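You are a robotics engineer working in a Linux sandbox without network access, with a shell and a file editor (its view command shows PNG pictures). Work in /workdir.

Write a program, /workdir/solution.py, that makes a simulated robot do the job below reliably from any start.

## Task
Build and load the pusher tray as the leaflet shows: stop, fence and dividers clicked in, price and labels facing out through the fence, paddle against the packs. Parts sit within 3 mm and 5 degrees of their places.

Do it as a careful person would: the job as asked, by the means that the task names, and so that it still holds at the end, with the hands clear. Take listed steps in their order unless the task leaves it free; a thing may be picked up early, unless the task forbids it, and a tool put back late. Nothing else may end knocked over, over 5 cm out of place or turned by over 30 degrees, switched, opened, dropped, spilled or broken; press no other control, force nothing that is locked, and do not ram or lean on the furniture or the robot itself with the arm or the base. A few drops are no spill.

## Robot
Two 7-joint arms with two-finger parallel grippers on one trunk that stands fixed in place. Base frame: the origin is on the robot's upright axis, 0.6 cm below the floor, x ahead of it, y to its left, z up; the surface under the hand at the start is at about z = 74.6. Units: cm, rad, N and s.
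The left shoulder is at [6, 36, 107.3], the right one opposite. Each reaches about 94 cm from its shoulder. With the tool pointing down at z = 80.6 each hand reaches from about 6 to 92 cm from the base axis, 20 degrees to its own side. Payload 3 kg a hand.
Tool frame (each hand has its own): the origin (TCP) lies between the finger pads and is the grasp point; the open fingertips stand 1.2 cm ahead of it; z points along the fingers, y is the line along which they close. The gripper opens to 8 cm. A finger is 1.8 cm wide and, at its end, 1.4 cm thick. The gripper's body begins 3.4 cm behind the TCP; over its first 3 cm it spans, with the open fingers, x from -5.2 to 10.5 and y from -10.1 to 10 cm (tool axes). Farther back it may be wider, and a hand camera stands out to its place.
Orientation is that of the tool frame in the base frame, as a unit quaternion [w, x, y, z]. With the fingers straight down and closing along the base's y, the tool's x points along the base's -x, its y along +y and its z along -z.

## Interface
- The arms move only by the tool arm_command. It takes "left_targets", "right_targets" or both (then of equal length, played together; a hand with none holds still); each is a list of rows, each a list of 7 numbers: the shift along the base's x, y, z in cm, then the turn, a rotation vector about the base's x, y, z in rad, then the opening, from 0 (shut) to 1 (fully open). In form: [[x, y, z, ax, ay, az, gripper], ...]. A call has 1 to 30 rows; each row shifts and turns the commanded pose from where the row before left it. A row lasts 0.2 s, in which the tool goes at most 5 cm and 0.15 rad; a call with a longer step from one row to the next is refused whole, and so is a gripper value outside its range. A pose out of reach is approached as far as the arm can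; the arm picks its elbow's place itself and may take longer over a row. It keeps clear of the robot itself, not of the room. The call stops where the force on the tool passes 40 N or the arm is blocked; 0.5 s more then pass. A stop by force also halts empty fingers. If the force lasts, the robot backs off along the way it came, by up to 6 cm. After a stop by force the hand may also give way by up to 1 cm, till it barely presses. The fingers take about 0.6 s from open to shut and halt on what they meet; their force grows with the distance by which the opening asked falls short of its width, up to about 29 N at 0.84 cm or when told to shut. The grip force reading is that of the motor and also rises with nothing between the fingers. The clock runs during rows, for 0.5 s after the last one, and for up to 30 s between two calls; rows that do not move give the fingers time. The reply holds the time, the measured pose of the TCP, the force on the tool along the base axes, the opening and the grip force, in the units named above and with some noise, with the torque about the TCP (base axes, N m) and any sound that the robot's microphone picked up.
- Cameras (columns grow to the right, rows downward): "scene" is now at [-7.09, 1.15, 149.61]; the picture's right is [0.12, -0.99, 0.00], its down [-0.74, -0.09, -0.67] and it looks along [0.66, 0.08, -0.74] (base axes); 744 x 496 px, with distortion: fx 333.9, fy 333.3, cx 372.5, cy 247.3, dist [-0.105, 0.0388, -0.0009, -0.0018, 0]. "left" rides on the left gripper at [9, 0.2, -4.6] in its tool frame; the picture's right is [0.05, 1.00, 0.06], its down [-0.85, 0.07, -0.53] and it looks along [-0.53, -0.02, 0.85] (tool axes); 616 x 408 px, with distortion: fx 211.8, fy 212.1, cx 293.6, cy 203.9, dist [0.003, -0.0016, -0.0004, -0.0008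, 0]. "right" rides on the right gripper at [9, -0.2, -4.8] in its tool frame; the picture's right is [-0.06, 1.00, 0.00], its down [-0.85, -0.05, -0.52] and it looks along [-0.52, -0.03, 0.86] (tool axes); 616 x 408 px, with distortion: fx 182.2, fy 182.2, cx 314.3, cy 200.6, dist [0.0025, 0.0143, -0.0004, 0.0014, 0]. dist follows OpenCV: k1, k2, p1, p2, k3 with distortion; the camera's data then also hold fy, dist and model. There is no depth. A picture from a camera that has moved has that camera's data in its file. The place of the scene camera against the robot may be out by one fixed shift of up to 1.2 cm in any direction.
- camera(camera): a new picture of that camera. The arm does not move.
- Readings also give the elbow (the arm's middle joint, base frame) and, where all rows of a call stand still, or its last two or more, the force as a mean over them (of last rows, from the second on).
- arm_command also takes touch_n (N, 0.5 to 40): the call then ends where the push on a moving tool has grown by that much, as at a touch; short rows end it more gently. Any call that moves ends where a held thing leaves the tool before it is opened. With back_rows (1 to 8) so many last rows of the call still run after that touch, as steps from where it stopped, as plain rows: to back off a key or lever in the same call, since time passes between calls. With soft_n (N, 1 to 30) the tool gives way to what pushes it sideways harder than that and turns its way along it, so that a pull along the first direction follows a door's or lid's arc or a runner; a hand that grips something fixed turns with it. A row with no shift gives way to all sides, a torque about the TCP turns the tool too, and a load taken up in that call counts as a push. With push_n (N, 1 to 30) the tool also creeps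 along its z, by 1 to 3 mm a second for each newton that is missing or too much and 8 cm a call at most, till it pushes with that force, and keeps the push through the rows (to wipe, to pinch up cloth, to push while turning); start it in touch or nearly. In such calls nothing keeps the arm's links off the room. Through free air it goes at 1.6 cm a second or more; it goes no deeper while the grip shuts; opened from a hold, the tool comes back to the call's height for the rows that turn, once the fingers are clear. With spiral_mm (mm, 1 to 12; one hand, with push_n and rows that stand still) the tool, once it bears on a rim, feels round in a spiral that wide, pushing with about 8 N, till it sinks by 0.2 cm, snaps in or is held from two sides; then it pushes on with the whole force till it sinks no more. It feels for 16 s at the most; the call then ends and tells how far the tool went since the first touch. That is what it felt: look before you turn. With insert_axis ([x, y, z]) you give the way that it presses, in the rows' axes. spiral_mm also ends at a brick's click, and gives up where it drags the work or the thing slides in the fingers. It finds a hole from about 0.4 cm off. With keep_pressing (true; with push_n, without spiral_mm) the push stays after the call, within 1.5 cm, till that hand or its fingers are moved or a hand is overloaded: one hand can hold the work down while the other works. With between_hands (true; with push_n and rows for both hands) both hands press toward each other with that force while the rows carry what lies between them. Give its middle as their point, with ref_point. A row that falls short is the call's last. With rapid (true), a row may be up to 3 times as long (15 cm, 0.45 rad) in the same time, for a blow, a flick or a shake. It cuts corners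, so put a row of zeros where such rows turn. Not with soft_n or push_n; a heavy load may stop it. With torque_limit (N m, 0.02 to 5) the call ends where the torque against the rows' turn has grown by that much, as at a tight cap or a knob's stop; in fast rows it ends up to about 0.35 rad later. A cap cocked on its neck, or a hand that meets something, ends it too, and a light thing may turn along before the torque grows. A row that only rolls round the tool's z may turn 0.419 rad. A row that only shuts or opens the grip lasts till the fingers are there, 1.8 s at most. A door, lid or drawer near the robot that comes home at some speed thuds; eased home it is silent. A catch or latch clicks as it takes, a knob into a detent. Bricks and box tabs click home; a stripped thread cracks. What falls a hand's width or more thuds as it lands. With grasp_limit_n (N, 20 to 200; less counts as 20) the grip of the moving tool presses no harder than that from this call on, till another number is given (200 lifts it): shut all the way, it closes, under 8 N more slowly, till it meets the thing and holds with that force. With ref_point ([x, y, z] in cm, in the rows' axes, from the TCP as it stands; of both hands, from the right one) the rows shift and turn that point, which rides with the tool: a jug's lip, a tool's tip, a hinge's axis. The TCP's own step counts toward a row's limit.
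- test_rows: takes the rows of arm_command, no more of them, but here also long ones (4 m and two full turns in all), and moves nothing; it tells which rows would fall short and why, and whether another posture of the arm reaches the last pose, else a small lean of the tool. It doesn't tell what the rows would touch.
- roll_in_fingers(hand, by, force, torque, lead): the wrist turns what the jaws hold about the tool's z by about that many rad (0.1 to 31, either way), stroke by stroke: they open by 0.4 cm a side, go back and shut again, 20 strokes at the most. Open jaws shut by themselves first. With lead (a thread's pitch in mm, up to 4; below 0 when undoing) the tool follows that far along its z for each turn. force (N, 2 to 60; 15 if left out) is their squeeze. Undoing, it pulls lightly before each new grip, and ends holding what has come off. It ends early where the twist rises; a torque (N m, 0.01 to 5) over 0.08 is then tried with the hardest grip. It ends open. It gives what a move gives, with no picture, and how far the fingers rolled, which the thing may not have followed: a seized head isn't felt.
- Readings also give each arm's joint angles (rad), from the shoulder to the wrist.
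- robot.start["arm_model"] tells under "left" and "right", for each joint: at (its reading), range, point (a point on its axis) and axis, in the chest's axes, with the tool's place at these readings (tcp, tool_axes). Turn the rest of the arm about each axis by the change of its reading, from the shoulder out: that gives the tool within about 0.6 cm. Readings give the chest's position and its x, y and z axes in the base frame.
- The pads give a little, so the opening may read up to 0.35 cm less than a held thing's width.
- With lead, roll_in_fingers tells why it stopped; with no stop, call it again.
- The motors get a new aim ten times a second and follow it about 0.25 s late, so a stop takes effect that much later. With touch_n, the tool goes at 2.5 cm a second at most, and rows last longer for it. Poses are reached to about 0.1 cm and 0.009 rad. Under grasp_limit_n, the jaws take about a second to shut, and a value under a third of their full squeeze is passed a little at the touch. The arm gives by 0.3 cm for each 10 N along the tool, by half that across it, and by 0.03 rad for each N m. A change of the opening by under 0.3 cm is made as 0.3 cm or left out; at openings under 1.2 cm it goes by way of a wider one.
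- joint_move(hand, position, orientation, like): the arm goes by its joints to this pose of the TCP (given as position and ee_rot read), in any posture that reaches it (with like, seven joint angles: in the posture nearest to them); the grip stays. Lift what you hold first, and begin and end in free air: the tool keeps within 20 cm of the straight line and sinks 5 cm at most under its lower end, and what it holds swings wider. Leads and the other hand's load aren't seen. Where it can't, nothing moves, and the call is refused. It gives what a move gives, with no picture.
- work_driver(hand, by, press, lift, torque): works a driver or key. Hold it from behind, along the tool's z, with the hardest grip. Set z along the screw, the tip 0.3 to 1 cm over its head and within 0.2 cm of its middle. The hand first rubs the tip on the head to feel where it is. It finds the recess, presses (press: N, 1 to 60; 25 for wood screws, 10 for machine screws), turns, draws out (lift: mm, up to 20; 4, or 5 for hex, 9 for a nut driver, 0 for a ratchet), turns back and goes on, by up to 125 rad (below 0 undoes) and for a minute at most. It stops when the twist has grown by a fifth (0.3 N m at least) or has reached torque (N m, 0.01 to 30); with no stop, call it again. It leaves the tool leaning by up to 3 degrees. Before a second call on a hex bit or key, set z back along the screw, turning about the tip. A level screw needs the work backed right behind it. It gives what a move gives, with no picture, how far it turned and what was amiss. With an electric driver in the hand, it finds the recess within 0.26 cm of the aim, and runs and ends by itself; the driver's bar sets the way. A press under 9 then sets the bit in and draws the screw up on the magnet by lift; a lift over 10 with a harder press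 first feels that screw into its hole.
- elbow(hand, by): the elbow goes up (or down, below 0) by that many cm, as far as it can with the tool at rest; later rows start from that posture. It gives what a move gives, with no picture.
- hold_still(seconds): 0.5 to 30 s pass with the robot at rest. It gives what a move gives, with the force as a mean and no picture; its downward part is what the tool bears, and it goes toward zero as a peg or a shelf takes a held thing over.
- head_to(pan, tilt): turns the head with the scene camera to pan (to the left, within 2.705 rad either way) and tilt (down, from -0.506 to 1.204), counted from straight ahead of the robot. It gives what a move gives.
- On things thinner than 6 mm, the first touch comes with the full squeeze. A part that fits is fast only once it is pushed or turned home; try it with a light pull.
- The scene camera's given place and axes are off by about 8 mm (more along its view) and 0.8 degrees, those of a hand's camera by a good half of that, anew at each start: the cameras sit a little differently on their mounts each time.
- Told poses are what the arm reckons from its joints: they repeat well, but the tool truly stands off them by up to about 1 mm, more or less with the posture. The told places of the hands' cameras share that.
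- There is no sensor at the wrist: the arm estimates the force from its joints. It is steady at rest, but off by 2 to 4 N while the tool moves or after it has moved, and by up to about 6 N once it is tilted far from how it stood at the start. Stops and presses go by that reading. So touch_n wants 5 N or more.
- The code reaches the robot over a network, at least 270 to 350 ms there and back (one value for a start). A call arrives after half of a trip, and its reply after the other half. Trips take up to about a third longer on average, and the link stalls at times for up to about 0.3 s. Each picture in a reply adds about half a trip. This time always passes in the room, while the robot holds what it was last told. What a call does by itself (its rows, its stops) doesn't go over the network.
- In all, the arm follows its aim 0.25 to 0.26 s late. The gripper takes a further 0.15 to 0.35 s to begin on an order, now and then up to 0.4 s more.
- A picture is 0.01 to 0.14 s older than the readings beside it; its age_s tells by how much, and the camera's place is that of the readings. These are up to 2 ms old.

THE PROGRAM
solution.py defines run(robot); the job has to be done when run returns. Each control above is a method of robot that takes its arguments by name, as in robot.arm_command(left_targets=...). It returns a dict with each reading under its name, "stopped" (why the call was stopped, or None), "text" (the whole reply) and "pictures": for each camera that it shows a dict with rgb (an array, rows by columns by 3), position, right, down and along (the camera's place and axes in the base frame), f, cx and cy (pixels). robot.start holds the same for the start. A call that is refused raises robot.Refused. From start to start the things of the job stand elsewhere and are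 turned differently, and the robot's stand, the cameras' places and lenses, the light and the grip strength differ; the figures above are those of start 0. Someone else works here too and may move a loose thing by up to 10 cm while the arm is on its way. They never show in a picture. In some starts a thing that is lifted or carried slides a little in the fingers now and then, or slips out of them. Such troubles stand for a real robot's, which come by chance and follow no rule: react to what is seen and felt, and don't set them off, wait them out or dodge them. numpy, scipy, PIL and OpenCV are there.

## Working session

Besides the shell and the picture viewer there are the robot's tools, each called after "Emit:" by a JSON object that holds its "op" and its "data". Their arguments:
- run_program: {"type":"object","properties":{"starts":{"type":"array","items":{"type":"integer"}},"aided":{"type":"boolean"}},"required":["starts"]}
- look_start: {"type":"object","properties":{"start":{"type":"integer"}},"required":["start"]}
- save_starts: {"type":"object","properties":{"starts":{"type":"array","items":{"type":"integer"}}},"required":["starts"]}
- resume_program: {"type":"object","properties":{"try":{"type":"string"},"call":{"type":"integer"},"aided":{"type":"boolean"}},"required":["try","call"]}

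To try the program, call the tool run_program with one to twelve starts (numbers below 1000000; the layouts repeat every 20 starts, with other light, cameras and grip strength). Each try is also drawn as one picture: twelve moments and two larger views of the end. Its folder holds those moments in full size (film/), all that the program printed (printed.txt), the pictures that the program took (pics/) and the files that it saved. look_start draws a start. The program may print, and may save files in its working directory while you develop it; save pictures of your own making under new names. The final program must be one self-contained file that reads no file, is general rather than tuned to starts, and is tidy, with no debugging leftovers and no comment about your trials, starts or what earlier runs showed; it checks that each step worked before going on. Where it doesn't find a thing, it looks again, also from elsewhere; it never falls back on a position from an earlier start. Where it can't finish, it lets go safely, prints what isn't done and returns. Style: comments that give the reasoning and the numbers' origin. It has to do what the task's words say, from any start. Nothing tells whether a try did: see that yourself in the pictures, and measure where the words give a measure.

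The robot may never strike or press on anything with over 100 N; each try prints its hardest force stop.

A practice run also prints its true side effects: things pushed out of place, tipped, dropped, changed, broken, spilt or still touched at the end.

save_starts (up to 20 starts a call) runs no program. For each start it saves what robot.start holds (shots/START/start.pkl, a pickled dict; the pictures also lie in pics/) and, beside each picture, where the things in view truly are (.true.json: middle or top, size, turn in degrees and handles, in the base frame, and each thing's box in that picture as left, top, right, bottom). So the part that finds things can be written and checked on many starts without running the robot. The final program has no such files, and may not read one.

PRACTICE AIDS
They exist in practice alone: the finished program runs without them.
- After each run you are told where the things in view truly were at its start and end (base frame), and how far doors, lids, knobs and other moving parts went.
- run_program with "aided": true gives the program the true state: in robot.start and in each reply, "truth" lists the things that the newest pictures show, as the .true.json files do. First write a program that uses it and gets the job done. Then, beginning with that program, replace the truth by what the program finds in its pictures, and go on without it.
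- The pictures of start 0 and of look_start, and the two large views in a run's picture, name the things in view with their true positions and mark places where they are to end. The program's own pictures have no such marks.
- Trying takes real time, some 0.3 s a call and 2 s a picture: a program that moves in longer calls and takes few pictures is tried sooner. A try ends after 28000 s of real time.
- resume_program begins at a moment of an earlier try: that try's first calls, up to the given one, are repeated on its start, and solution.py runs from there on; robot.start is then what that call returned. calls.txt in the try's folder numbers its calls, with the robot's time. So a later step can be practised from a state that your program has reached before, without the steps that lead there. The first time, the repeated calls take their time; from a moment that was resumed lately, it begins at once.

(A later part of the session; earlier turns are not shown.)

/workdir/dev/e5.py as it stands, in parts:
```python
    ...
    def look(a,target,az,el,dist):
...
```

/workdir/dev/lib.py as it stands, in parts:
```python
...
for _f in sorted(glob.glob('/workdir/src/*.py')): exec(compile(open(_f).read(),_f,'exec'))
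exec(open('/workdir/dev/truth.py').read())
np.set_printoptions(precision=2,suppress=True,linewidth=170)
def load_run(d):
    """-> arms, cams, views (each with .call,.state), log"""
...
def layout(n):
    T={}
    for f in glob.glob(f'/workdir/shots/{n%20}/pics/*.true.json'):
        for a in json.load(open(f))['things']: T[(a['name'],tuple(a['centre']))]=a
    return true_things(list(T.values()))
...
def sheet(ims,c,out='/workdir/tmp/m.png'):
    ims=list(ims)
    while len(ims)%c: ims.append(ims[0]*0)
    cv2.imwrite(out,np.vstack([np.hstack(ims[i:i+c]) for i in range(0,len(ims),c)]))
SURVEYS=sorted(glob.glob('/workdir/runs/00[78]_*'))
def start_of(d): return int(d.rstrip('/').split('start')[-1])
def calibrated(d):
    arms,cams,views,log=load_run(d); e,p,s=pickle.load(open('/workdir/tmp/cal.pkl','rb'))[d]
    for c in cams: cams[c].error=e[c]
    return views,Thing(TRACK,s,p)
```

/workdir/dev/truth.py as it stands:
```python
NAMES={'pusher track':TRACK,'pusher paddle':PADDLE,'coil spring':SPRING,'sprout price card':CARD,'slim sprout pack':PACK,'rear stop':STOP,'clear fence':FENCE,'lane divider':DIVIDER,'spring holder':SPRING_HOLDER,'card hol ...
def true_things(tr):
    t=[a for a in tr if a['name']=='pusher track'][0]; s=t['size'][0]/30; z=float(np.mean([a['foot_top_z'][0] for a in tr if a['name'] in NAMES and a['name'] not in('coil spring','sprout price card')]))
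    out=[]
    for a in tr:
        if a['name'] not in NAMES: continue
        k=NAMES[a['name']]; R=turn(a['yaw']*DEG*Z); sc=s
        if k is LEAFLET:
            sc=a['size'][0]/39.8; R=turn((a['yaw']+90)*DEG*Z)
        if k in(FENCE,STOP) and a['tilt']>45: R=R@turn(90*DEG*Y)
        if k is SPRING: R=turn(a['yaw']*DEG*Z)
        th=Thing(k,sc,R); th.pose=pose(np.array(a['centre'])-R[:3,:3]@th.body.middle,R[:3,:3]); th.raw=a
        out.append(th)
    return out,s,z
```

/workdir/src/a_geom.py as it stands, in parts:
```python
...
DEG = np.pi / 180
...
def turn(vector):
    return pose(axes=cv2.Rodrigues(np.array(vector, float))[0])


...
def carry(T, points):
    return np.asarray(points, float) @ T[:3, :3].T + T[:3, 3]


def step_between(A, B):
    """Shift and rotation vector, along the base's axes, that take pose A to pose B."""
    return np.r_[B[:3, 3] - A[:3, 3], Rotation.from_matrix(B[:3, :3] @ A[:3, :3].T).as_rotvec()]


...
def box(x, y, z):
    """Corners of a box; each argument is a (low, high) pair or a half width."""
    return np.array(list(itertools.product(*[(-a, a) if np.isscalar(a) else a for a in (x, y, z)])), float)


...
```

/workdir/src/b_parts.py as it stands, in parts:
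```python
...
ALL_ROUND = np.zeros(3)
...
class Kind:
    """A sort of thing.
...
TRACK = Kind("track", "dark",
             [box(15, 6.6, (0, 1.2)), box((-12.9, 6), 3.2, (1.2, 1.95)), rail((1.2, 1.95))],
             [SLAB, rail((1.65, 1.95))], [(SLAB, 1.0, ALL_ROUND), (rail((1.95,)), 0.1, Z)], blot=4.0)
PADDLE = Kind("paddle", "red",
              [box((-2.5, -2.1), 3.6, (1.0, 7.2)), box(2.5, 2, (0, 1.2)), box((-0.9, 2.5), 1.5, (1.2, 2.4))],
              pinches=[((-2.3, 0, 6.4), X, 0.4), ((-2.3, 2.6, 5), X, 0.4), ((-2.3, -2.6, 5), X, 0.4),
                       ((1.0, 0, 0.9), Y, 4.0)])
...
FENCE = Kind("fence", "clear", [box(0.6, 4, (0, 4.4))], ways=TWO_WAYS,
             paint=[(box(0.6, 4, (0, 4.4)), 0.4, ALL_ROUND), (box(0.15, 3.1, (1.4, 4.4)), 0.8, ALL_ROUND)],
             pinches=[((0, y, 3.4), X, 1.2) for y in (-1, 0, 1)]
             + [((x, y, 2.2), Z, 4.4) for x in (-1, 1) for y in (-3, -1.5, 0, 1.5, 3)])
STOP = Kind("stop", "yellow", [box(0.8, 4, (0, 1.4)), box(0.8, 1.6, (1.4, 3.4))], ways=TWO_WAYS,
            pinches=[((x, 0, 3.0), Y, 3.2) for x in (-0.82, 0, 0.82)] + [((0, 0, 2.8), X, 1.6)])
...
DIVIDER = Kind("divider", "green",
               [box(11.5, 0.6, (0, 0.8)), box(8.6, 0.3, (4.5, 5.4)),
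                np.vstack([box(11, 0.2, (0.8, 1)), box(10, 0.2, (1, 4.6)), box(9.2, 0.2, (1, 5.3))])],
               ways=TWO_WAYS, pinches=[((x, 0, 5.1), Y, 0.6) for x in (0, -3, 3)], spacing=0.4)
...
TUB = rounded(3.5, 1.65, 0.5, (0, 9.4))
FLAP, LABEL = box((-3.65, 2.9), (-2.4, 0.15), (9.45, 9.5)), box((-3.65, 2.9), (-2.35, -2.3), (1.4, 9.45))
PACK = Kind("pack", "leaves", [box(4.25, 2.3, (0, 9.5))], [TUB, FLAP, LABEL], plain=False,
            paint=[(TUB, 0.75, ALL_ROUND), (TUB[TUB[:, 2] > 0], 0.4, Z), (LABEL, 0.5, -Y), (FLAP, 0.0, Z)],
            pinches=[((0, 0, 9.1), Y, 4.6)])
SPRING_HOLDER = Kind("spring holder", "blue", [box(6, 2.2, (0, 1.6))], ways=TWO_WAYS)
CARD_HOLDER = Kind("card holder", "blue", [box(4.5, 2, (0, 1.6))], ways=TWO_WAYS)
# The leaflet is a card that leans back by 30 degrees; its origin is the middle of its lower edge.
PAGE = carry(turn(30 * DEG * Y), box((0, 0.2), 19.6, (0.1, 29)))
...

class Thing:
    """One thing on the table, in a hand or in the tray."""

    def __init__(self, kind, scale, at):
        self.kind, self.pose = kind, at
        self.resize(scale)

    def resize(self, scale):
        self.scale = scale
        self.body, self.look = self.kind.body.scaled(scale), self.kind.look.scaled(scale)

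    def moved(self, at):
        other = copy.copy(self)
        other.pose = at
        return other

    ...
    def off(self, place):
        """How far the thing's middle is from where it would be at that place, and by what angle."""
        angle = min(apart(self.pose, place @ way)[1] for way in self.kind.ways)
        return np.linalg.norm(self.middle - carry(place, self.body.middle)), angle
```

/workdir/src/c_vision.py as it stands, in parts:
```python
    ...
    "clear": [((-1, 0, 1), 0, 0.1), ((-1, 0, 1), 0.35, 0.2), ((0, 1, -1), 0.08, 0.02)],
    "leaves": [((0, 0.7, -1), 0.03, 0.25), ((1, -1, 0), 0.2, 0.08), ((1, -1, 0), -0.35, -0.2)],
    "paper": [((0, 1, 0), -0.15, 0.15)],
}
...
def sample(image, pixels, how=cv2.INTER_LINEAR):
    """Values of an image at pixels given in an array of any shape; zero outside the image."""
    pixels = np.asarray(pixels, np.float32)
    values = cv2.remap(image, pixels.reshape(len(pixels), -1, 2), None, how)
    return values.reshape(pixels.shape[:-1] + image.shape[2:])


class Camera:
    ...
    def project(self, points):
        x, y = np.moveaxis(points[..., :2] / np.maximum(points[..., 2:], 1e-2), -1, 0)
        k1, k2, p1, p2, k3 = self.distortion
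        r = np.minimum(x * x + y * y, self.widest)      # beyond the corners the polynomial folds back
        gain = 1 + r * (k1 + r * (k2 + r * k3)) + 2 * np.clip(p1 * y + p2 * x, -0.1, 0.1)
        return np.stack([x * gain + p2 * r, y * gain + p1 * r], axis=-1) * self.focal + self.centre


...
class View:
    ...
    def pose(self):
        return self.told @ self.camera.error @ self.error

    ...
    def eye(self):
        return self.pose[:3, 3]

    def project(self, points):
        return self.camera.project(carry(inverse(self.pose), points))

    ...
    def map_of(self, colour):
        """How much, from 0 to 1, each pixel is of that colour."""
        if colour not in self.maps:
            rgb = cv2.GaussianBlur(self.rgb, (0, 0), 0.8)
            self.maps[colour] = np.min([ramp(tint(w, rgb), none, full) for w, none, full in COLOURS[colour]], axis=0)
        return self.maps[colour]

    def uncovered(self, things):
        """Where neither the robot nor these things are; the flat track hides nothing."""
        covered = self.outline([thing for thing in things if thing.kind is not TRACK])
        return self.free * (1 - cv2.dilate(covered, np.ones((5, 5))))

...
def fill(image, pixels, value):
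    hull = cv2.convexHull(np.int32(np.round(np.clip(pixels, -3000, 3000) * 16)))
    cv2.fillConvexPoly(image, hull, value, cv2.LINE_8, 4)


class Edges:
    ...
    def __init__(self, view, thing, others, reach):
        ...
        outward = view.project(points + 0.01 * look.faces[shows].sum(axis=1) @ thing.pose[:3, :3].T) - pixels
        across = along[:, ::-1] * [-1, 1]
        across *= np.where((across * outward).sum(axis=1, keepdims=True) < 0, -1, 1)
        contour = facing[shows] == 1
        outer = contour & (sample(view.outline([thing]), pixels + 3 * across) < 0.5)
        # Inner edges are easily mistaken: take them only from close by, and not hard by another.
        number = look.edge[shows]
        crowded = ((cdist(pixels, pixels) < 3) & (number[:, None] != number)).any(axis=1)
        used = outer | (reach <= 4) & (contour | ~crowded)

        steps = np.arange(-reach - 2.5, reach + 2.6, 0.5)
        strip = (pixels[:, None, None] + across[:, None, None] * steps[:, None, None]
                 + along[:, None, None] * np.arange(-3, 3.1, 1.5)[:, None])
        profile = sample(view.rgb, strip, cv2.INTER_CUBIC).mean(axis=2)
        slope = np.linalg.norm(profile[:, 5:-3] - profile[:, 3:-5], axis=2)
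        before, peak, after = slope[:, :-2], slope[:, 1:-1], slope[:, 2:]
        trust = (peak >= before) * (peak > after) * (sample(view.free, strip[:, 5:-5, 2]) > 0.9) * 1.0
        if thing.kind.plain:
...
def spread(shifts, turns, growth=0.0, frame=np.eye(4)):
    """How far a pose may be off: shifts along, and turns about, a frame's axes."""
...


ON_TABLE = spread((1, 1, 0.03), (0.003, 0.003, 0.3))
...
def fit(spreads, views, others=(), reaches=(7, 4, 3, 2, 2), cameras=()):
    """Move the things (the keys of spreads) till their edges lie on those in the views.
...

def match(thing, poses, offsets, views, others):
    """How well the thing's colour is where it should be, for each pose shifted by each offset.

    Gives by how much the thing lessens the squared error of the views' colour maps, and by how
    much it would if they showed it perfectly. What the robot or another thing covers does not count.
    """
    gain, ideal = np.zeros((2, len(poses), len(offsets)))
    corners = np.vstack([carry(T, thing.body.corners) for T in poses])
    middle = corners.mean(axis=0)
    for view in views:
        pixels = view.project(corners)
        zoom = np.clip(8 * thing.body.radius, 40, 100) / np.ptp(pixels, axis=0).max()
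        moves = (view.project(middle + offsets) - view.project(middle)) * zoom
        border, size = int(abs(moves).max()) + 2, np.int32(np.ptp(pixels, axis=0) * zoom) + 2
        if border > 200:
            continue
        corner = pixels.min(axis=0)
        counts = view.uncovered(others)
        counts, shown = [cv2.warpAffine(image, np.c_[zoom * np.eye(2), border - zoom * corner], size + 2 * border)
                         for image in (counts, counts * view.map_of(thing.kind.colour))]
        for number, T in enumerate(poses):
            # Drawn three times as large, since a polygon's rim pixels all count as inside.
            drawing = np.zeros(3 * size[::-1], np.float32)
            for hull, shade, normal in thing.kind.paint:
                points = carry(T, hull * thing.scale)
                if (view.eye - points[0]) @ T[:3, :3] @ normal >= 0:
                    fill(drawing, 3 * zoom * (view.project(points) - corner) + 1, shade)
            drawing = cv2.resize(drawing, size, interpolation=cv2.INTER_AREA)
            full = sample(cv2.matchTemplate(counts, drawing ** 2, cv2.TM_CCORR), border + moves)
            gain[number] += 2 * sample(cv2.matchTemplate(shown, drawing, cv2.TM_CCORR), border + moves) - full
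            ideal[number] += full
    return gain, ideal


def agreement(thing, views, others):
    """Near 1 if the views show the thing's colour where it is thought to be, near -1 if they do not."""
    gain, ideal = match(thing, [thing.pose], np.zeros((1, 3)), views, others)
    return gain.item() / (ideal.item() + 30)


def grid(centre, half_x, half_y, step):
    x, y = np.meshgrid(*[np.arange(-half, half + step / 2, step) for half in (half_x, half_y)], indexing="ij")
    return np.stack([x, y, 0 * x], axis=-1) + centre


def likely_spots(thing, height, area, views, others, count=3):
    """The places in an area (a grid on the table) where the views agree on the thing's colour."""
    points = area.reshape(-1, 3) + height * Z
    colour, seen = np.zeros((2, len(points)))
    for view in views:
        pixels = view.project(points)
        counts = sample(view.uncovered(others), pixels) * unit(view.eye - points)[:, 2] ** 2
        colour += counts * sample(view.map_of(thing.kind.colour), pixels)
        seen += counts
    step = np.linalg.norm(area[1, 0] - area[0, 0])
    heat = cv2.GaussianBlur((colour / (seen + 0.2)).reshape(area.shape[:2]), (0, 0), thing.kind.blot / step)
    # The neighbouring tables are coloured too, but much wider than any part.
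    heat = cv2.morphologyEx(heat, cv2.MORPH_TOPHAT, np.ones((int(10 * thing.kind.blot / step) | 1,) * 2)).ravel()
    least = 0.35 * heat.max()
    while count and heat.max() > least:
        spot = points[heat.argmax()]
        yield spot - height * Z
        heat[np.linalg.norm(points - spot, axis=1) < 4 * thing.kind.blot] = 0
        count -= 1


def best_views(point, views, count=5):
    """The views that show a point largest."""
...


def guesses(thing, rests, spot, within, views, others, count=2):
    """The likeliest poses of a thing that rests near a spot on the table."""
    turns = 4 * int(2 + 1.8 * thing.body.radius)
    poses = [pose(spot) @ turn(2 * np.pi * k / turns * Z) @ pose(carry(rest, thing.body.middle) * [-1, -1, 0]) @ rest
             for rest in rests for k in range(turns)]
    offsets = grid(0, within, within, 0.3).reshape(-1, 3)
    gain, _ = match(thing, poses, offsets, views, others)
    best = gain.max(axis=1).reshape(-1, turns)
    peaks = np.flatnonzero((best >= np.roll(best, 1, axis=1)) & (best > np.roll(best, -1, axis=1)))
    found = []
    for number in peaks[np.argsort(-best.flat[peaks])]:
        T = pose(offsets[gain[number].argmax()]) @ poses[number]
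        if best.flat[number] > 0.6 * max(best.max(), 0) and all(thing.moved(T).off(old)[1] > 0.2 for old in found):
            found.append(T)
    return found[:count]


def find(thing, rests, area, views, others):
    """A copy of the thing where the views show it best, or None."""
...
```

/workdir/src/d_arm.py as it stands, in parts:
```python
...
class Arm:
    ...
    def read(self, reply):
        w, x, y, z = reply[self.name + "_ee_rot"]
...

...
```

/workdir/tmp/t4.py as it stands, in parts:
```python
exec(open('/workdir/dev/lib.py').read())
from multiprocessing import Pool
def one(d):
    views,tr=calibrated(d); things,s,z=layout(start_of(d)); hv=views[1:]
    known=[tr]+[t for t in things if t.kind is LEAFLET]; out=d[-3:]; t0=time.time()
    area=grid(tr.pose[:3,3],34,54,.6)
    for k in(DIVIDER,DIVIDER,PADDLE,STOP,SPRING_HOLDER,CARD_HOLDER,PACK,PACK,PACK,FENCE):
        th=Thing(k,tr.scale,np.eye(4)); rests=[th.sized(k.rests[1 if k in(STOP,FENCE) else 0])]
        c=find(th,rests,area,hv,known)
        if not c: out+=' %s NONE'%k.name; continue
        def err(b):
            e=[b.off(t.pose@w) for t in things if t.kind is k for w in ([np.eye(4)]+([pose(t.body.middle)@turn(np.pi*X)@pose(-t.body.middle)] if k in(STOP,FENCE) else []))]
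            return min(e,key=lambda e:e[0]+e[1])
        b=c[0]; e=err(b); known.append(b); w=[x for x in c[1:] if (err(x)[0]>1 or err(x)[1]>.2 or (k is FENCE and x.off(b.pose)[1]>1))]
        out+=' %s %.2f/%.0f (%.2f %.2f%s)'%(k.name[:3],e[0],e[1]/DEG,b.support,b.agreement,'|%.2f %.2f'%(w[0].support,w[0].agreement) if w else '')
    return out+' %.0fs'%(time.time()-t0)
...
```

```bash
cd /workdir && python - <<'EOF'
s=open('src/c_vision.py').read()
s=s.replace('''"leaves": [((0, 0.7, -1), 0.03, 0.25), ((1, -1, 0), 0.2, 0.08), ((1, -1, 0), -0.35, -0.2)],''','''"leaves": [((-1, 2, -1), 0.03, 0.17), ((1, -1, 0), 0.08, 0.03), ((1, -0.2, -0.8), -0.03, 0.03)],''')
i=s.index('def match('); j=s.index('def grid(')
s=s[:i]+'''def match(thing, poses, offsets, views, others):
    """How well, from 0 to 1, the thing's colour is where it should be, for each pose and offset.

    It is the overlap of the views' colour maps with drawings of the thing; colour just outside
    the drawing counts against it, and what the robot or another thing covers does not count.
    """
    common, total = np.zeros((2, len(poses), len(offsets)))
    corners = np.vstack([carry(T, thing.body.corners) for T in poses])
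    middle = corners.mean(axis=0)
    for view in views:
        pixels = view.project(corners)
        zoom = np.clip(8 * thing.body.radius, 40, 100) / np.ptp(pixels, axis=0).max()
        moves = (view.project(middle + offsets) - view.project(middle)) * zoom
        border, size = int(abs(moves).max()) + 2, np.int32(np.ptp(pixels, axis=0) * zoom) + 8
        if border > 200:
            continue
        corner = pixels.min(axis=0) - 3 / zoom
        counts = view.uncovered(others)
        counts, shown = [cv2.warpAffine(image, np.c_[zoom * np.eye(2), border - zoom * corner], size + 2 * border)
                         for image in (counts, counts * view.map_of(thing.kind.colour))]

        def overlap(image, drawing):
            return sample(cv2.matchTemplate(image, drawing, cv2.TM_CCORR), border + moves)

        for number, T in enumerate(poses):
            # Drawn three times as large, since a polygon's rim pixels all count as inside.
            drawing = np.zeros(3 * size[::-1], np.float32)
            for hull, shade, normal in thing.kind.paint:
                points = carry(T, hull * thing.scale)
                if (view.eye - points[0]) @ T[:3, :3] @ normal >= 0:
                    fill(drawing, 3 * zoom * (view.project(points) - corner) + 1, max(shade, 0.01))
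            drawing = cv2.resize(drawing, size, interpolation=cv2.INTER_AREA)
            around = cv2.dilate(np.float32(drawing > 0), np.ones((7, 7)))
            common[number] += 2 * overlap(shown, drawing)
            total[number] += overlap(counts, drawing ** 2) + overlap(shown ** 2, around)
    return common / (total + 20)


def agreement(thing, views, others):
    return match(thing, [thing.pose], np.zeros((1, 3)), views, others).item()


'''+s[j:]
s=s.replace("best.flat[number] > 0.6 * max(best.max(), 0)","best.flat[number] > 0.75 * best.max()")
open('src/c_vision.py','w').write(s)
s=open('src/b_parts.py').read()
s=s.replace("paint=[(TUB, 0.75, ALL_ROUND), (TUB[TUB[:, 2] > 0], 0.4, Z), (LABEL, 0.5, -Y), (FLAP, 0.0, Z)],","""paint=[(TUB, 0.7, ALL_ROUND), (TUB[TUB[:, 2] > 0], 0.6, Z), (LABEL, 0.15, -Y),
                   (box((-2.8, 2.1), (-2.35, -2.35), (5.6, 7.7)), 0.8, -Y), (FLAP, 0.0, Z)],""")
open('src/b_parts.py','w').write(s)
EOF
sed -i "s/        out+=' %s %.2f\/%.0f/        if k in(PACK,FENCE,CARD_HOLDER) or e[0]>.2 or e[1]>.04: out+=' %s %.2f\/%.0f/" tmp/t4.py
export OMP_NUM_THREADS=1; python tmp/t4.py
```

```text
multiprocessing.pool.RemoteTraceback: 
"""
Traceback (most recent call last):
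  File "/workdir/tmp/t4.py", line 9, in one
    c=find(th,rests,area,hv,known)
  File "/workdir/src/c_vision.py", line 351, in find
    for T in guesses(thing, rests, spot, 1 + 0.6 * thing.body.radius, near, others):
             ~~~~~~~^^^^^^^^^^^^^^^^^^^^^^^^^^^^^^^^^^^^^^^^^^^^^^^^^^^^^^^^^^^^^^^
  File "/workdir/src/c_vision.py", line 334, in guesses
    gain, _ = match(thing, poses, offsets, views, others)
    ^^^^^^^
ValueError: too many values to unpack (expected 2)
"""

The above exception was the direct cause of the following exception:

Traceback (most recent call last):
  File "/workdir/tmp/t4.py", line 19, in <module>
    for o in p.imap(one,SURVEYS): print(o.replace('0.','.'))
             ~~~~~~^^^^^^^^^^^^^
ValueError: too many values to unpack (expected 2)
```

```bash
cd /workdir && sed -i 's/gain, _ = match/gain = match/' src/c_vision.py; export OMP_NUM_THREADS=1; python tmp/t4.py 2>&1 | tail -14
```

```text
rt3 div 1.58/0 (.66 .93|.63 .95) car .04/0 (.65 .64) pac .13/0 (.69 .81|.37 .64) pac .07/0 (.65 .82|.37 .64) pac .06/0 (.69 .84|.38 .68) fen .17/1 (.72 .97|.73 .89) 17s
rt7 car .15/0 (.84 .83|.32 .63) pac .10/1 (.59 .67|.36 .55) pac .14/0 (.62 .65|.37 .50) pac .34/5 (.38 .67) fen .11/0 (.74 .93|.74 .85) 14s
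100 car .04/0 (.80 .84) pac .05/0 (.67 .88|.38 .77) pac .05/0 (.67 .83|.38 .77) pac .09/0 (.63 .81|.38 .77) fen .04/0 (.48 .95|.47 .89) 15s
101 car .10/0 (.72 .78) pac .18/1 (.56 .89|.37 .77) pac .09/0 (.61 .86|.38 .78) pac .12/1 (.57 .86) fen .29/0 (.47 .95|.48 .89) 13s
102 car .12/0 (.80 .84) pac .11/0 (.61 .81|.45 .67) pac .11/1 (.60 .77|.31 .35) pac .13/0 (.63 .67|.28 .36) fen .20/0 (.78 .92|.78 .88) 13s
104 car .04/0 (.88 .88) pac .15/1 (.64 .81|.45 .71) pac .11/0 (.66 .80|.45 .71) pac .07/0 (.59 .74|.13 .25) fen .11/0 (.68 .95|.69 .89) 16s
106 car .08/0 (.79 .85) pac .13/1 (.59 .79|.35 .65) pac .04/0 (.59 .81|.35 .65) pac .09/0 (.58 .74|.31 .20) fen .08/0 (.78 .94|.78 .89) 18s
108 car .10/0 (.84 .82) pac .22/4 (.46 .89|.40 .65) pac .16/2 (.47 .85|.40 .65) pac .10/0 (.49 .83) fen .12/0 (.55 .93|.56 .85) 12s
109 car .13/0 (.83 .86) pac .06/0 (.65 .82|.45 .69) pac .11/1 (.67 .77|.43 .72) pac .14/0 (.66 .85|.44 .70) fen .17/0 (.59 .97|.59 .91) 15s
112 car .09/1 (.81 .90) pac .14/0 (.65 .90) pac .04/0 (.61 .89|.42 .69) pac .05/1 (.60 .84) fen .06/0 (.71 .93|.71 .88) 13s
113 car .07/0 (.68 .73) pac .12/0 (.62 .81|.38 .68) pac .14/1 (.63 .80|.38 .68) pac .01/0 (.58 .81|.26 .62) fen .07/0 (.55 .97|.50 .89) 15s
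114 car .05/1 (.67 .80|.39 .61) pac .06/0 (.70 .75|.31 .56) pac .08/1 (.54 .79|.29 .66) pac .11/0 (.59 .74|.29 .66) fen .18/0 (.61 .96|.60 .93) 17s
116 car .13/0 (.79 .81) pac .10/0 (.63 .84|.45 .70) pac .04/0 (.60 .77|.48 .62) pac .07/0 (.58 .79|.15 .39) fen .16/0 (.73 .93|.73 .92) 16s
117 car .12/0 (.83 .87|.42 .56) pac .17/1 (.64 .89) pac .12/0 (.65 .84|.33 .65) pac .15/0 (.69 .80) fen .11/0 (.63 .96|.61 .88) 12s
```

```bash
cd /workdir && python - <<'EOF'
s=open('src/c_vision.py').read()
s=s.replace('''"paper": [((0, 1, 0), -0.15, 0.15)],''','''"print": [((-1, 0, 0), 0.1, 0.7)],''')
s=s.replace('''    # The neighbouring tables are coloured too, but much wider than any part.
    heat = cv2.morphologyEx(heat, cv2.MORPH_TOPHAT, np.ones((int(10 * thing.kind.blot / step) | 1,) * 2)).ravel()
''','''    # The floor and the neighbouring tables are coloured too, but run on for longer than any part.
    line = np.ones((1, int((2 * thing.body.radius + 8) / step) | 1))
    heat = np.minimum(*[cv2.morphologyEx(heat, cv2.MORPH_TOPHAT, way) for way in (line, line.T)]).ravel()
''')
s=s.replace('''        used = outer | (reach <= 4) & (contour | ~crowded)
''','''        sharp = np.einsum("nk,nk->n", *look.faces[shows].transpose(1, 0, 2)) < 0.5
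        used = outer | (reach <= 5) & (contour | sharp & ~crowded)
''')
open('src/c_vision.py','w').write(s)
s=open('src/b_parts.py').read()
i=s.index('# The leaflet is a card'); j=s.index('class Thing')
s=s[:i]+'''# The leaflet leans back by 30 degrees from the middle of its lower edge. It has a heading and
# three by three drawings.
LEANING = turn(30 * DEG * Y)
PAGE = carry(LEANING, box((0, 0.2), 19.3, (0.1, 29)))
PRINT = [box(0, (4, 18), (26.4, 28))] + [box(0, 4, 2) + (0, y, z) for y in (-12.3, 0, 12.3) for z in (4.3, 12.7, 21.2)]
LEAFLET = Kind("leaflet", "print", [np.vstack([PAGE, box((0, 18.3), 19.9, (0, 0.3))])], [PAGE],
               [(PAGE, 0.0, -X)] + [(carry(LEANING, drawing), 0.6, -X) for drawing in PRINT],
               plain=False, blot=7.0, spacing=1.0)


'''+s[j:]
open('src/b_parts.py','w').write(s)
EOF
cat > tmp/t5.py <<'EOF'
exec(open('/workdir/dev/lib.py').read())
from multiprocessing import Pool
def one(d):
    arms,cams,views,log=load_run(d); things,s,z=layout(start_of(d)); sv=views[:1]
    out=d[-3:]; t0=time.time(); known=[]
    for k,sc in((TRACK,1),(LEAFLET,1.06)):
        area=grid((60,0,74.2),32,45,1) if k is TRACK else grid(known[0].pose[:3,3]+28*X,16,30,1)
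        th=Thing(k,sc,np.eye(4)); c=find(th,[np.eye(4)],area,sv,known)
        b=c[0]; fit({b:spread((2,2,.01),(0,0,.2),.07)},sv,known); known.append(b)
        t=[t for t in things if t.kind is k]
        out+=' %s %s %s %.2f %.2f'%(k.name,' '.join('%.2f,%.2f'%(x.support,x.agreement) for x in c[:3]),np.r_[step_between(t[0].pose,b.pose)[[0,1,5]]*[1,1,57],b.scale-t[0].scale] if t else b.pose[:3,3],b.support,agreement(b,sv,[]))
    return out+' %.0fs'%(time.time()-t0)
cv2.setNumThreads(0)
with Pool(2) as p:
    for o in p.imap(one,SURVEYS): print(o.replace(' 0.',' .'))
EOF
export OMP_NUM_THREADS=1; python tmp/t5.py 2>&1 | tail -14
```

```text
rt3 track .90,0.89 .63,0.89 .61,0.89 [ 3.83 -1.8   .47  .04] .90 .97 leaflet .78,0.63 .35,0.55 .23,0.56 [95.65  1.55 74.21] .78 .62 4s
rt7 track .86,0.96 .65,0.96 .60,0.94 [-1.    .   -0.35  .01] .86 .99 leaflet .38,0.41 .27,0.39 .21,0.37 [-2.26 12.28  6.89  .03] .38 .44 4s
100 track .86,0.98 .86,0.98 .78,0.96 [1.34 1.23 1.4  .02] .86 .98 leaflet .66,0.55 .28,0.47 .26,0.48 [ 2.67  .06  1.03 -0.01] .66 .55 4s
101 track .91,0.96 .60,0.96 .56,0.94 [-0.63  .65  .06  .  ] .91 .98 leaflet .30,0.45 .22,0.51 .27,0.45 [  7.59   8.44 108.25   .07] .30 .44 4s
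102 track .87,0.96 .61,0.96 .57,0.95 [-0.37  .45  .62 -0.  ] .87 .98 leaflet .82,0.60 .28,0.53 .16,0.50 [-0.05  .19  .64 -0.01] .82 .63 3s
104 track .86,0.92 .74,0.92 .73,0.91 [ .5  -0.42  .39  .01] .86 .98 leaflet .72,0.59 .32,0.52 .27,0.49 [ 1.06  .52  1.16 -0.  ] .72 .61 4s
106 track .90,0.92 .67,0.92 .67,0.91 [2.33 .58 .6  .02] .90 .99 leaflet .52,0.55 .25,0.50 .17,0.45 [ 4.28 14.23 -0.74  .01] .52 .55 3s
108 track .86,0.88 .32,0.88 .31,0.87 [-1.68 -0.58 -0.2  -0.04] .86 .99 leaflet .82,0.55 .29,0.45 .28,0.40 [-2.52 -1.44 -0.36 -0.05] .82 .57 4s
109 track .87,0.92 .68,0.93 .64,0.91 [ .6  -0.76  .3   .01] .87 .98 leaflet .78,0.61 .38,0.52 .19,0.50 [ 1.5  -1.04  .88  .  ] .78 .62 4s
112 track .91,0.99 .89,0.99 .82,0.96 [-0.43  .21  .43  .01] .91 .99 leaflet .32,0.48 .31,0.47 .26,0.27 [ 6.9  28.6  -3.72 -0.03] .32 .49 3s
113 track .85,0.92 .38,0.91 .16,0.76 [-0.99 -0.9   .59 -0.  ] .85 .98 leaflet .66,0.54 .36,0.54 .31,0.49 [-0.71 -1.03  1.64  .03] .66 .57 4s
114 track .85,0.96 .67,0.95 .63,0.94 [ .42  .77 -0.48  .  ] .85 .98 leaflet .75,0.57 .31,0.41 .28,0.41 [ .91  1.74 -0.21 -0.01] .75 .58 3s
116 track .86,0.97 .77,0.97 .71,0.95 [ .85 -0.14 -2.06 -0.  ] .86 .97 leaflet .48,0.51 .23,0.43 .24,0.40 [-1.38 12.46 -1.74 -0.03] .48 .51 3s
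117 track .90,0.94 .64,0.94 .60,0.94 [ 1.68 -0.45 -0.09  .01] .90 .96 leaflet .56,0.53 .34,0.49 .36,0.45 [ 5.41 -0.27  1.85 -0.04] .56 .51 3s
```

```bash
cd /workdir && cat > tmp/t6.py <<'EOF'
exec(open('/workdir/dev/lib.py').read())
ims=[]
for d in SURVEYS[1:9]:
    views,tr=calibrated(d); things,s,z=layout(start_of(d)); L=[t for t in things if t.kind is LEAFLET][0]
    p=L.pose; sc=L.scale; fit({L:spread((2,2,.01),(0,0,.2),.07)},views[1:],things); print(step_between(p,L.pose),L.scale-sc,L.support)
    L=L.moved(L.pose); fit({L:spread((3,3,.01),(0,0,.2),.07)},views[:1],[],reaches=(12,8,5,3,2))
    yy,zz=np.meshgrid(np.arange(22,-22,-.1),np.arange(32,-3,-.1)); P=carry(L.pose@LEANING,np.dstack([0*yy,yy,zz])*L.scale)
    ims.append(sample(views[0].map_of('print'),views[0].project(P)))
m=np.median(ims,0)
for i in range(0,350,20): print('%5.1f'%(31-i/10),''.join(' %d'%min(9,10*m[i:i+20,j:j+20].mean()) for j in range(0,440,20)).replace('0','.'))
sheet([np.dstack([np.uint8(255*i)]*3) for i in ims[:7]+[m]],4)
EOF
python tmp/t6.py
```

```text
[ 0.34 -0.01  0.01  0.    0.   -0.  ] 0.025925153561073166 0.7125532810676937
[ 0.34 -0.18  0.01  0.    0.    0.  ] 0.042819154446192664 0.7220353367560479
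[ 0.28  0.38  0.01  0.    0.   -0.01] 0.023563310105692903 0.7503013694899214
[0.4  0.08 0.01 0.   0.   0.01] 0.01007197352218192 0.727949964349531
[ 0.45 -0.04  0.01  0.    0.    0.01] 0.035710622355165755 0.6742378879871281
[ 0.28  0.53  0.01  0.    0.   -0.  ] 0.01715953042055296 0.8102795129073521
[ 0.26  0.22  0.01  0.    0.   -0.  ] 0.03330946872194396 0.7288659633846147
[ 0.49  0.53  0.01  0.    0.   -0.01] 0.018850715751311142 0.7311478441050548
 31.0  . . . . . . . . . . . . . . . . . . . . . .
 29.0  . . . . . . . . . . . . . . . . . . . . . .
 27.0  . . . . . . . . . . . . . . . . . . . . . .
 25.0  . . . . . . . . . . . . . . . . . . . . . .
 23.0  . . . . . 4 6 1 . 1 . . . . . . . . . . . .
 21.0  1 . 2 6 9 9 7 3 2 4 5 4 1 . . . . 1 3 1 . .
 19.0  3 . 2 7 4 1 . . . . 1 3 1 . . 2 2 2 4 4 . 1
 17.0  3 . . . . . . . . . . . . . . . . . . . . 1
 15.0  4 . . . . . . . . . . . . . . . . 3 2 . . 1
 13.0  1 . . 1 1 3 3 . . . . 2 1 1 . . 4 7 7 2 . .
 11.0  1 . . 4 3 1 . . . . . 3 4 2 . . 4 5 1 . . .
  9.0  1 . . . . . . . . . . . . . . . . . . . . .
  7.0  1 . . . 1 . . . . 2 5 6 4 . . 4 4 4 4 4 2 .
  5.0  . . . 5 9 3 . . . 8 9 9 9 6 . 5 6 7 9 9 5 .
  3.0  . . . 3 5 3 . . 1 8 9 5 2 . . 7 8 8 9 9 4 .
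  1.0  . . . . . . . . . . . . . . . . . . . . . .
 -1.0  . . . . . . . . . . . . . . . . . . . . . .
 -3.0  . . . . . . . . . . . . . . . . . . . . . .
```

View /workdir/tmp/m.png

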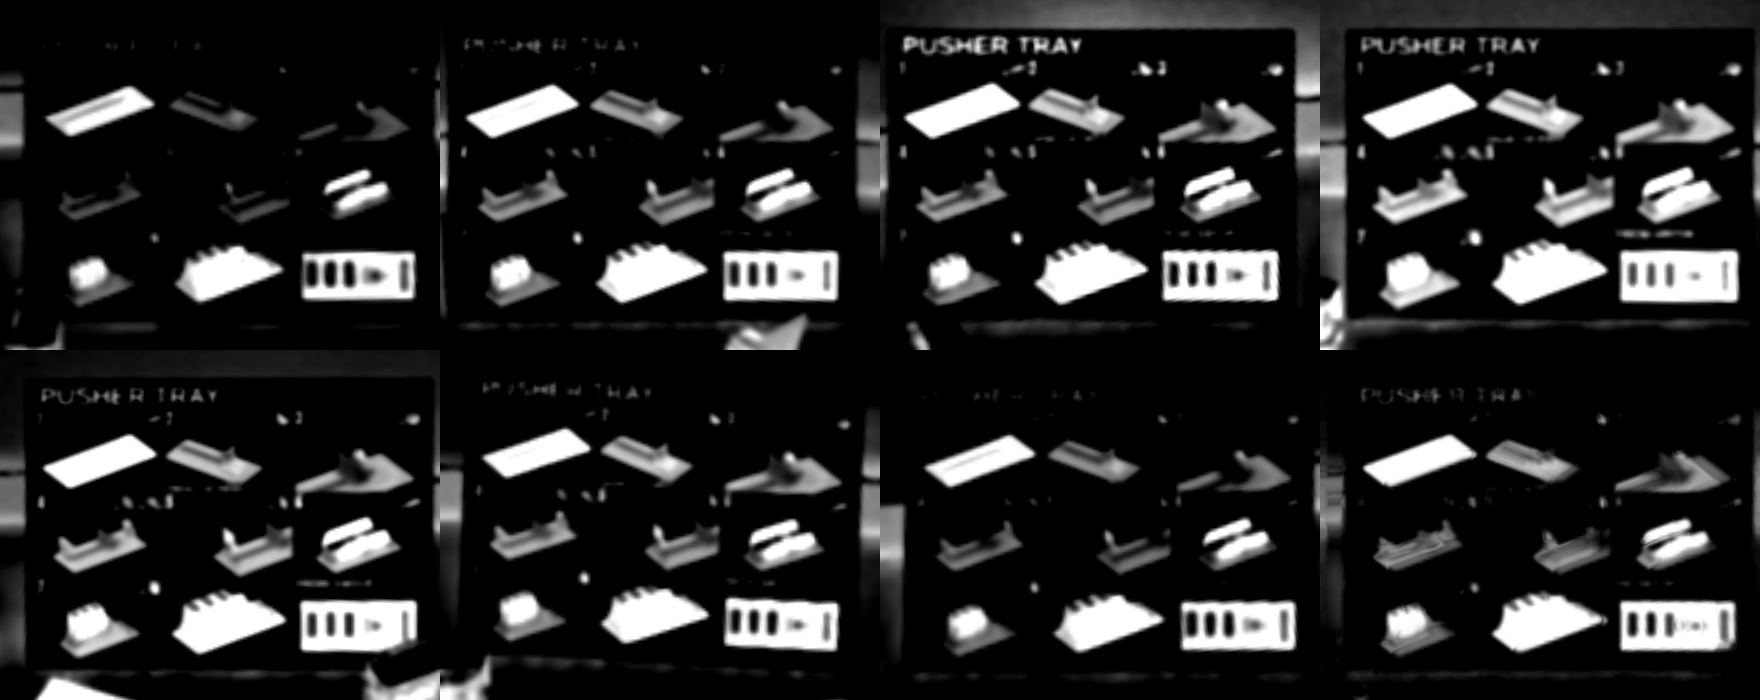

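```bash
cd /workdir && python - <<'EOF'
s=open('src/b_parts.py').read()
i=s.index('# The leaflet leans'); j=s.index('class Thing')
s=s[:i]+'''# The leaflet leans back by 30 degrees from the middle of its lower edge. Its nine drawings are
# given as (y, z, half width, half height, darkness).
LEANING = turn(30 * DEG * Y)
PAGE = carry(LEANING, box((0, 0.2), 20.6, (0.1, 31.2)))
DRAWINGS = [(12.7, 22.7, 4.5, 1.7, 1.0), (0.5, 22.7, 3.9, 1.6, 0.5), (-13.5, 21, 4.9, 1.6, 0.45),
            (13, 13, 3.9, 1.6, 0.45), (-1.9, 12.7, 3.5, 1.6, 0.45), (-12.7, 13.8, 3.2, 2.4, 0.7),
            (13.8, 4.8, 2.5, 1.9, 0.8), (-0.3, 5.1, 4.9, 2.5, 1.0), (-14, 4.9, 6.1, 2.5, 0.9)]
LEAFLET = Kind("leaflet", "print", [np.vstack([PAGE, box((-0.3, 19.5), 21.2, (0, 0.3))])], [PAGE],
               [(PAGE, 0.0, -X)] + [(carry(LEANING, box(0, width, height) + (0, y, z)), shade, -X)
                                    for y, z, width, height, shade in DRAWINGS],
               plain=False, blot=7.0, spacing=1.0)


'''+s[j:]
open('src/b_parts.py','w').write(s)
s=open('src/c_vision.py').read()
i=s.index('def guesses(')
s=s[:i]+'''def guesses(thing, rests, spot, views, others, count=3):
    """The likeliest poses of a thing that rests near a spot on the table."""
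    turns = 4 * int(2 + 1.8 * min(thing.body.radius, 12))
    poses = [pose(spot) @ turn(2 * np.pi * k / turns * Z) @ pose(carry(rest, thing.body.middle) * [-1, -1, 0]) @ rest
             for rest in rests for k in range(turns)]
    within = 1 + 0.6 * thing.body.radius
    offsets = grid(0, within, within, 0.3).reshape(-1, 3)
    scores = match(thing, poses, offsets, views, others).reshape(len(rests), turns, -1)
    found, least = [], max(0.8 * scores.max(), 0.2)
    while len(found) < count and scores.max() > least:
        rest, k, best = np.unravel_index(scores.argmax(), scores.shape)
        T = pose(offsets[best]) @ poses[rest * turns + k]
        if all(np.dot(thing.moved(T).off(old), (1, 5)) > 1 for old in found):
            found.append(T)
        alike = (k + np.arange(-(turns // 14), turns // 14 + 1)) % turns
        scores[rest][np.ix_(alike, np.linalg.norm(offsets - offsets[best], axis=1) < 0.4 * within)] = 0
    return found


def measure(thing, views, others, freedom=ON_TABLE, reaches=(8, 5, 3, 2, 2)):
    """A copy of the thing fitted to the views. Its merit is the mean of edge support and colour match."""
    thing, others = thing.moved(thing.pose), [other for other in others if other is not thing]
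    fit({thing: freedom}, views, others, reaches)
    thing.merit = (thing.support + agreement(thing, views, others)) / 2
    return thing


def find(thing, rests, area, views, others, freedom=ON_TABLE):
    """Copies of the thing at the places in the area where the views show the like of it, best first."""
    height = carry(rests[0], thing.body.middle)[2]
    others = [other for other in others if other is not thing]
    candidates = []
    for spot in likely_spots(thing, height, area, views, others):
        near = best_views(spot + height * Z, views)
        candidates += [measure(thing.moved(T), near, others, freedom) for T in guesses(thing, rests, spot, near, others)]
    return sorted(candidates, key=lambda candidate: -candidate.merit)
'''
open('src/c_vision.py','w').write(s)
s=open('dev/truth.py').read().replace("a['size'][0]/39.8","a['size'][0]/42.0"); open('dev/truth.py','w').write(s)
EOF
sed -i 's/(LEAFLET,1.06)/(LEAFLET,1)/; s/c=find(th,\[np.eye(4)\],area,sv,known)/c=find(th,[np.eye(4)],area,sv,known,spread((2,2,0),(0,0,.2),.07))/; s/x.agreement/x.merit/' tmp/t5.py
python - <<'EOF'
s=open('/workdir/tmp/t4.py').read()
s=s.replace('.agreement','.merit').replace("    for k in(DIVIDER,DIVIDER,PADDLE,STOP,SPRING_HOLDER,CARD_HOLDER,PACK,PACK,PACK,FENCE):\n","    n0=len(known)\n    for i,k in enumerate((DIVIDER,DIVIDER,PADDLE,STOP,SPRING_HOLDER,CARD_HOLDER,PACK,PACK,PACK,FENCE)*2):\n")
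s=s.replace("        c=find(th,rests,area,hv,known)","""        if i>=10: o=known.pop(n0); area=grid((*o.middle[:2],tr.pose[2,3]),1.2,1.2,.6)
        c=find(th,rests,area,hv,known)""").replace("if k in(PACK,FENCE,CARD_HOLDER) or e[0]>.2 or e[1]>.04:","if i>=10 and (k in(PACK,FENCE) or e[0]>.2 or e[1]>.04):")
s=s.replace("    return out+","    out+=str([(b.middle-t.middle)@b.pose[:3,:3] for t in things if t.kind is FENCE][0])\n    return out+")
open('/workdir/tmp/t4.py','w').write(s)
EOF
export OMP_NUM_THREADS=1; python tmp/t5.py 2>&1 | tail -14 | sed 's/track.*leaflet//'; python tmp/t4.py 2>&1 | tail -14
```

```text
rt3  .78,0.77 .77,0.77 .38,0.41 [95.78  1.82 74.2 ] .78 .77 3s
rt7  .81,0.72 .37,0.43 .40,0.38 [-2.65  .19 -0.2   .01] .81 .62 3s
100  .75,0.75 .64,0.61 .42,0.42 [ 2.46  .45  .88 -0.01] .75 .75 3s
101  .86,0.75 .33,0.43 .25,0.40 [-2.59  .76 -0.72  .01] .86 .65 3s
102  .79,0.77 .38,0.41 .29,0.36 [ .09  1.67  .64 -0.03] .79 .75 2s
104  .75,0.77 .30,0.44 .28,0.39 [ 1.06  .73  1.17 -0.02] .75 .78 3s
106  .75,0.74 .50,0.49 .25,0.33 [ 3.32 -0.4  -0.26 -0.01] .75 .74 2s
108  .78,0.78 .75,0.74 .31,0.26 [-2.2   .64 -0.52 -0.07] .78 .77 3s
109  .78,0.79 .25,0.40 .33,0.40 [ 1.51 -0.79  .89 -0.02] .78 .80 3s
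112  .71,0.54 .43,0.52 .26,0.33 [-0.19 -1.49  .39 -0.04] .71 .64 2s
113  .77,0.78 .85,0.76 .48,0.50 [-0.52  .05  1.78 -0.03] .77 .78 3s
114  .77,0.77 .25,0.31 .22,0.23 [ .94  1.93 -0.2  -0.03] .77 .76 3s
116  .52,0.45 .35,0.39 .31,0.35 [-1.49 12.66 -1.8  -0.05] .52 .49 3s
117  .52,0.62 .61,0.55 .37,0.41 [ 3.9   .48  2.41 -0.04] .52 .70 3s
rt3 pac .13/0 (.71 .76|.32 .48) pac .08/0 (.70 .78|.42 .61) pac .06/0 (.74 .79|.42 .55) fen .17/1 (.72 .84|.72 .81)[.08 .08 .12] 31s
rt7 div .22/0 (.68 .82|.55 .72) pac .11/0 (.67 .70|.36 .47) pac .14/1 (.66 .65) pac .16/3 (.41 .54|.37 .45) fen .11/0 (.74 .83|.74 .79)[ .01 -.1  -.04] 27s
100 pac .05/0 (.71 .80|.44 .64) pac .05/0 (.73 .78|.40 .56) pac .11/0 (.69 .75|.35 .56) fen .04/0 (.49 .72|.48 .69)[-.02  .02  .02] 28s
101 pac .17/1 (.61 .75|.38 .60) pac .09/1 (.60 .73|.37 .57) pac .12/1 (.60 .73|.35 .56) fen .13/0 (.63 .79|.63 .76)[.02 .03 .12] 27s
102 pac .11/1 (.66 .74|.44 .63) pac .11/1 (.67 .73|.41 .53) pac .14/0 (.66 .68) fen .23/0 (.72 .82|.72 .80)[-.06  .09 -.21] 25s
104 pac .10/0 (.69 .75|.41 .56) pac .15/1 (.70 .76) pac .09/1 (.61 .67|.47 .55) fen .12/0 (.69 .82|.69 .79)[-.05 -.06 -.08] 28s
106 pac .05/0 (.62 .71|.39 .56) pac .13/1 (.65 .72) pac .08/0 (.64 .69|.40 .52) fen .08/0 (.72 .84|.72 .81)[-.06 -.02 -.06] 32s
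108 pac .24/4 (.49 .69|.40 .64) pac .18/1 (.50 .68|.42 .57) pac .12/0 (.55 .70|.32 .55) fen .12/0 (.55 .74|.55 .70)[-.06  .06  .07] 25s
109 pac .04/0 (.70 .76|.43 .56) pac .11/1 (.71 .76) pac .14/0 (.70 .77|.44 .60) fen .17/0 (.59 .78|.59 .75)[-.03  .11 -.13] 29s
112 pac .13/0 (.71 .80|.46 .65) pac .05/0 (.65 .77|.38 .60) pac .07/1 (.63 .74|.37 .54) fen .06/0 (.71 .82|.71 .79)[ .01 -.02 -.06] 26s
113 pac .05/0 (.68 .74|.38 .52) pac .14/1 (.66 .73|.46 .58) pac .01/0 (.62 .71|.41 .59) fen .08/0 (.55 .76|.55 .72)[-.05 -.05 -.02] 28s
114 pac .07/1 (.58 .68|.41 .55) pac .06/0 (.71 .73) pac .13/0 (.63 .68|.39 .50) fen .18/0 (.61 .79|.61 .77)[-.07  .04 -.17] 31s
116 pac .08/0 (.70 .77|.44 .63) pac .03/0 (.64 .71|.36 .53) pac .05/0 (.61 .70|.44 .52) fen .16/0 (.73 .83|.73 .83)[-.07  .11  .08] 28s
117 pac .15/1 (.68 .79|.51 .69) pac .16/1 (.69 .76) pac .15/0 (.70 .75) fen .12/0 (.71 .82|.71 .79)[-.11  .04  .03] 24s
```

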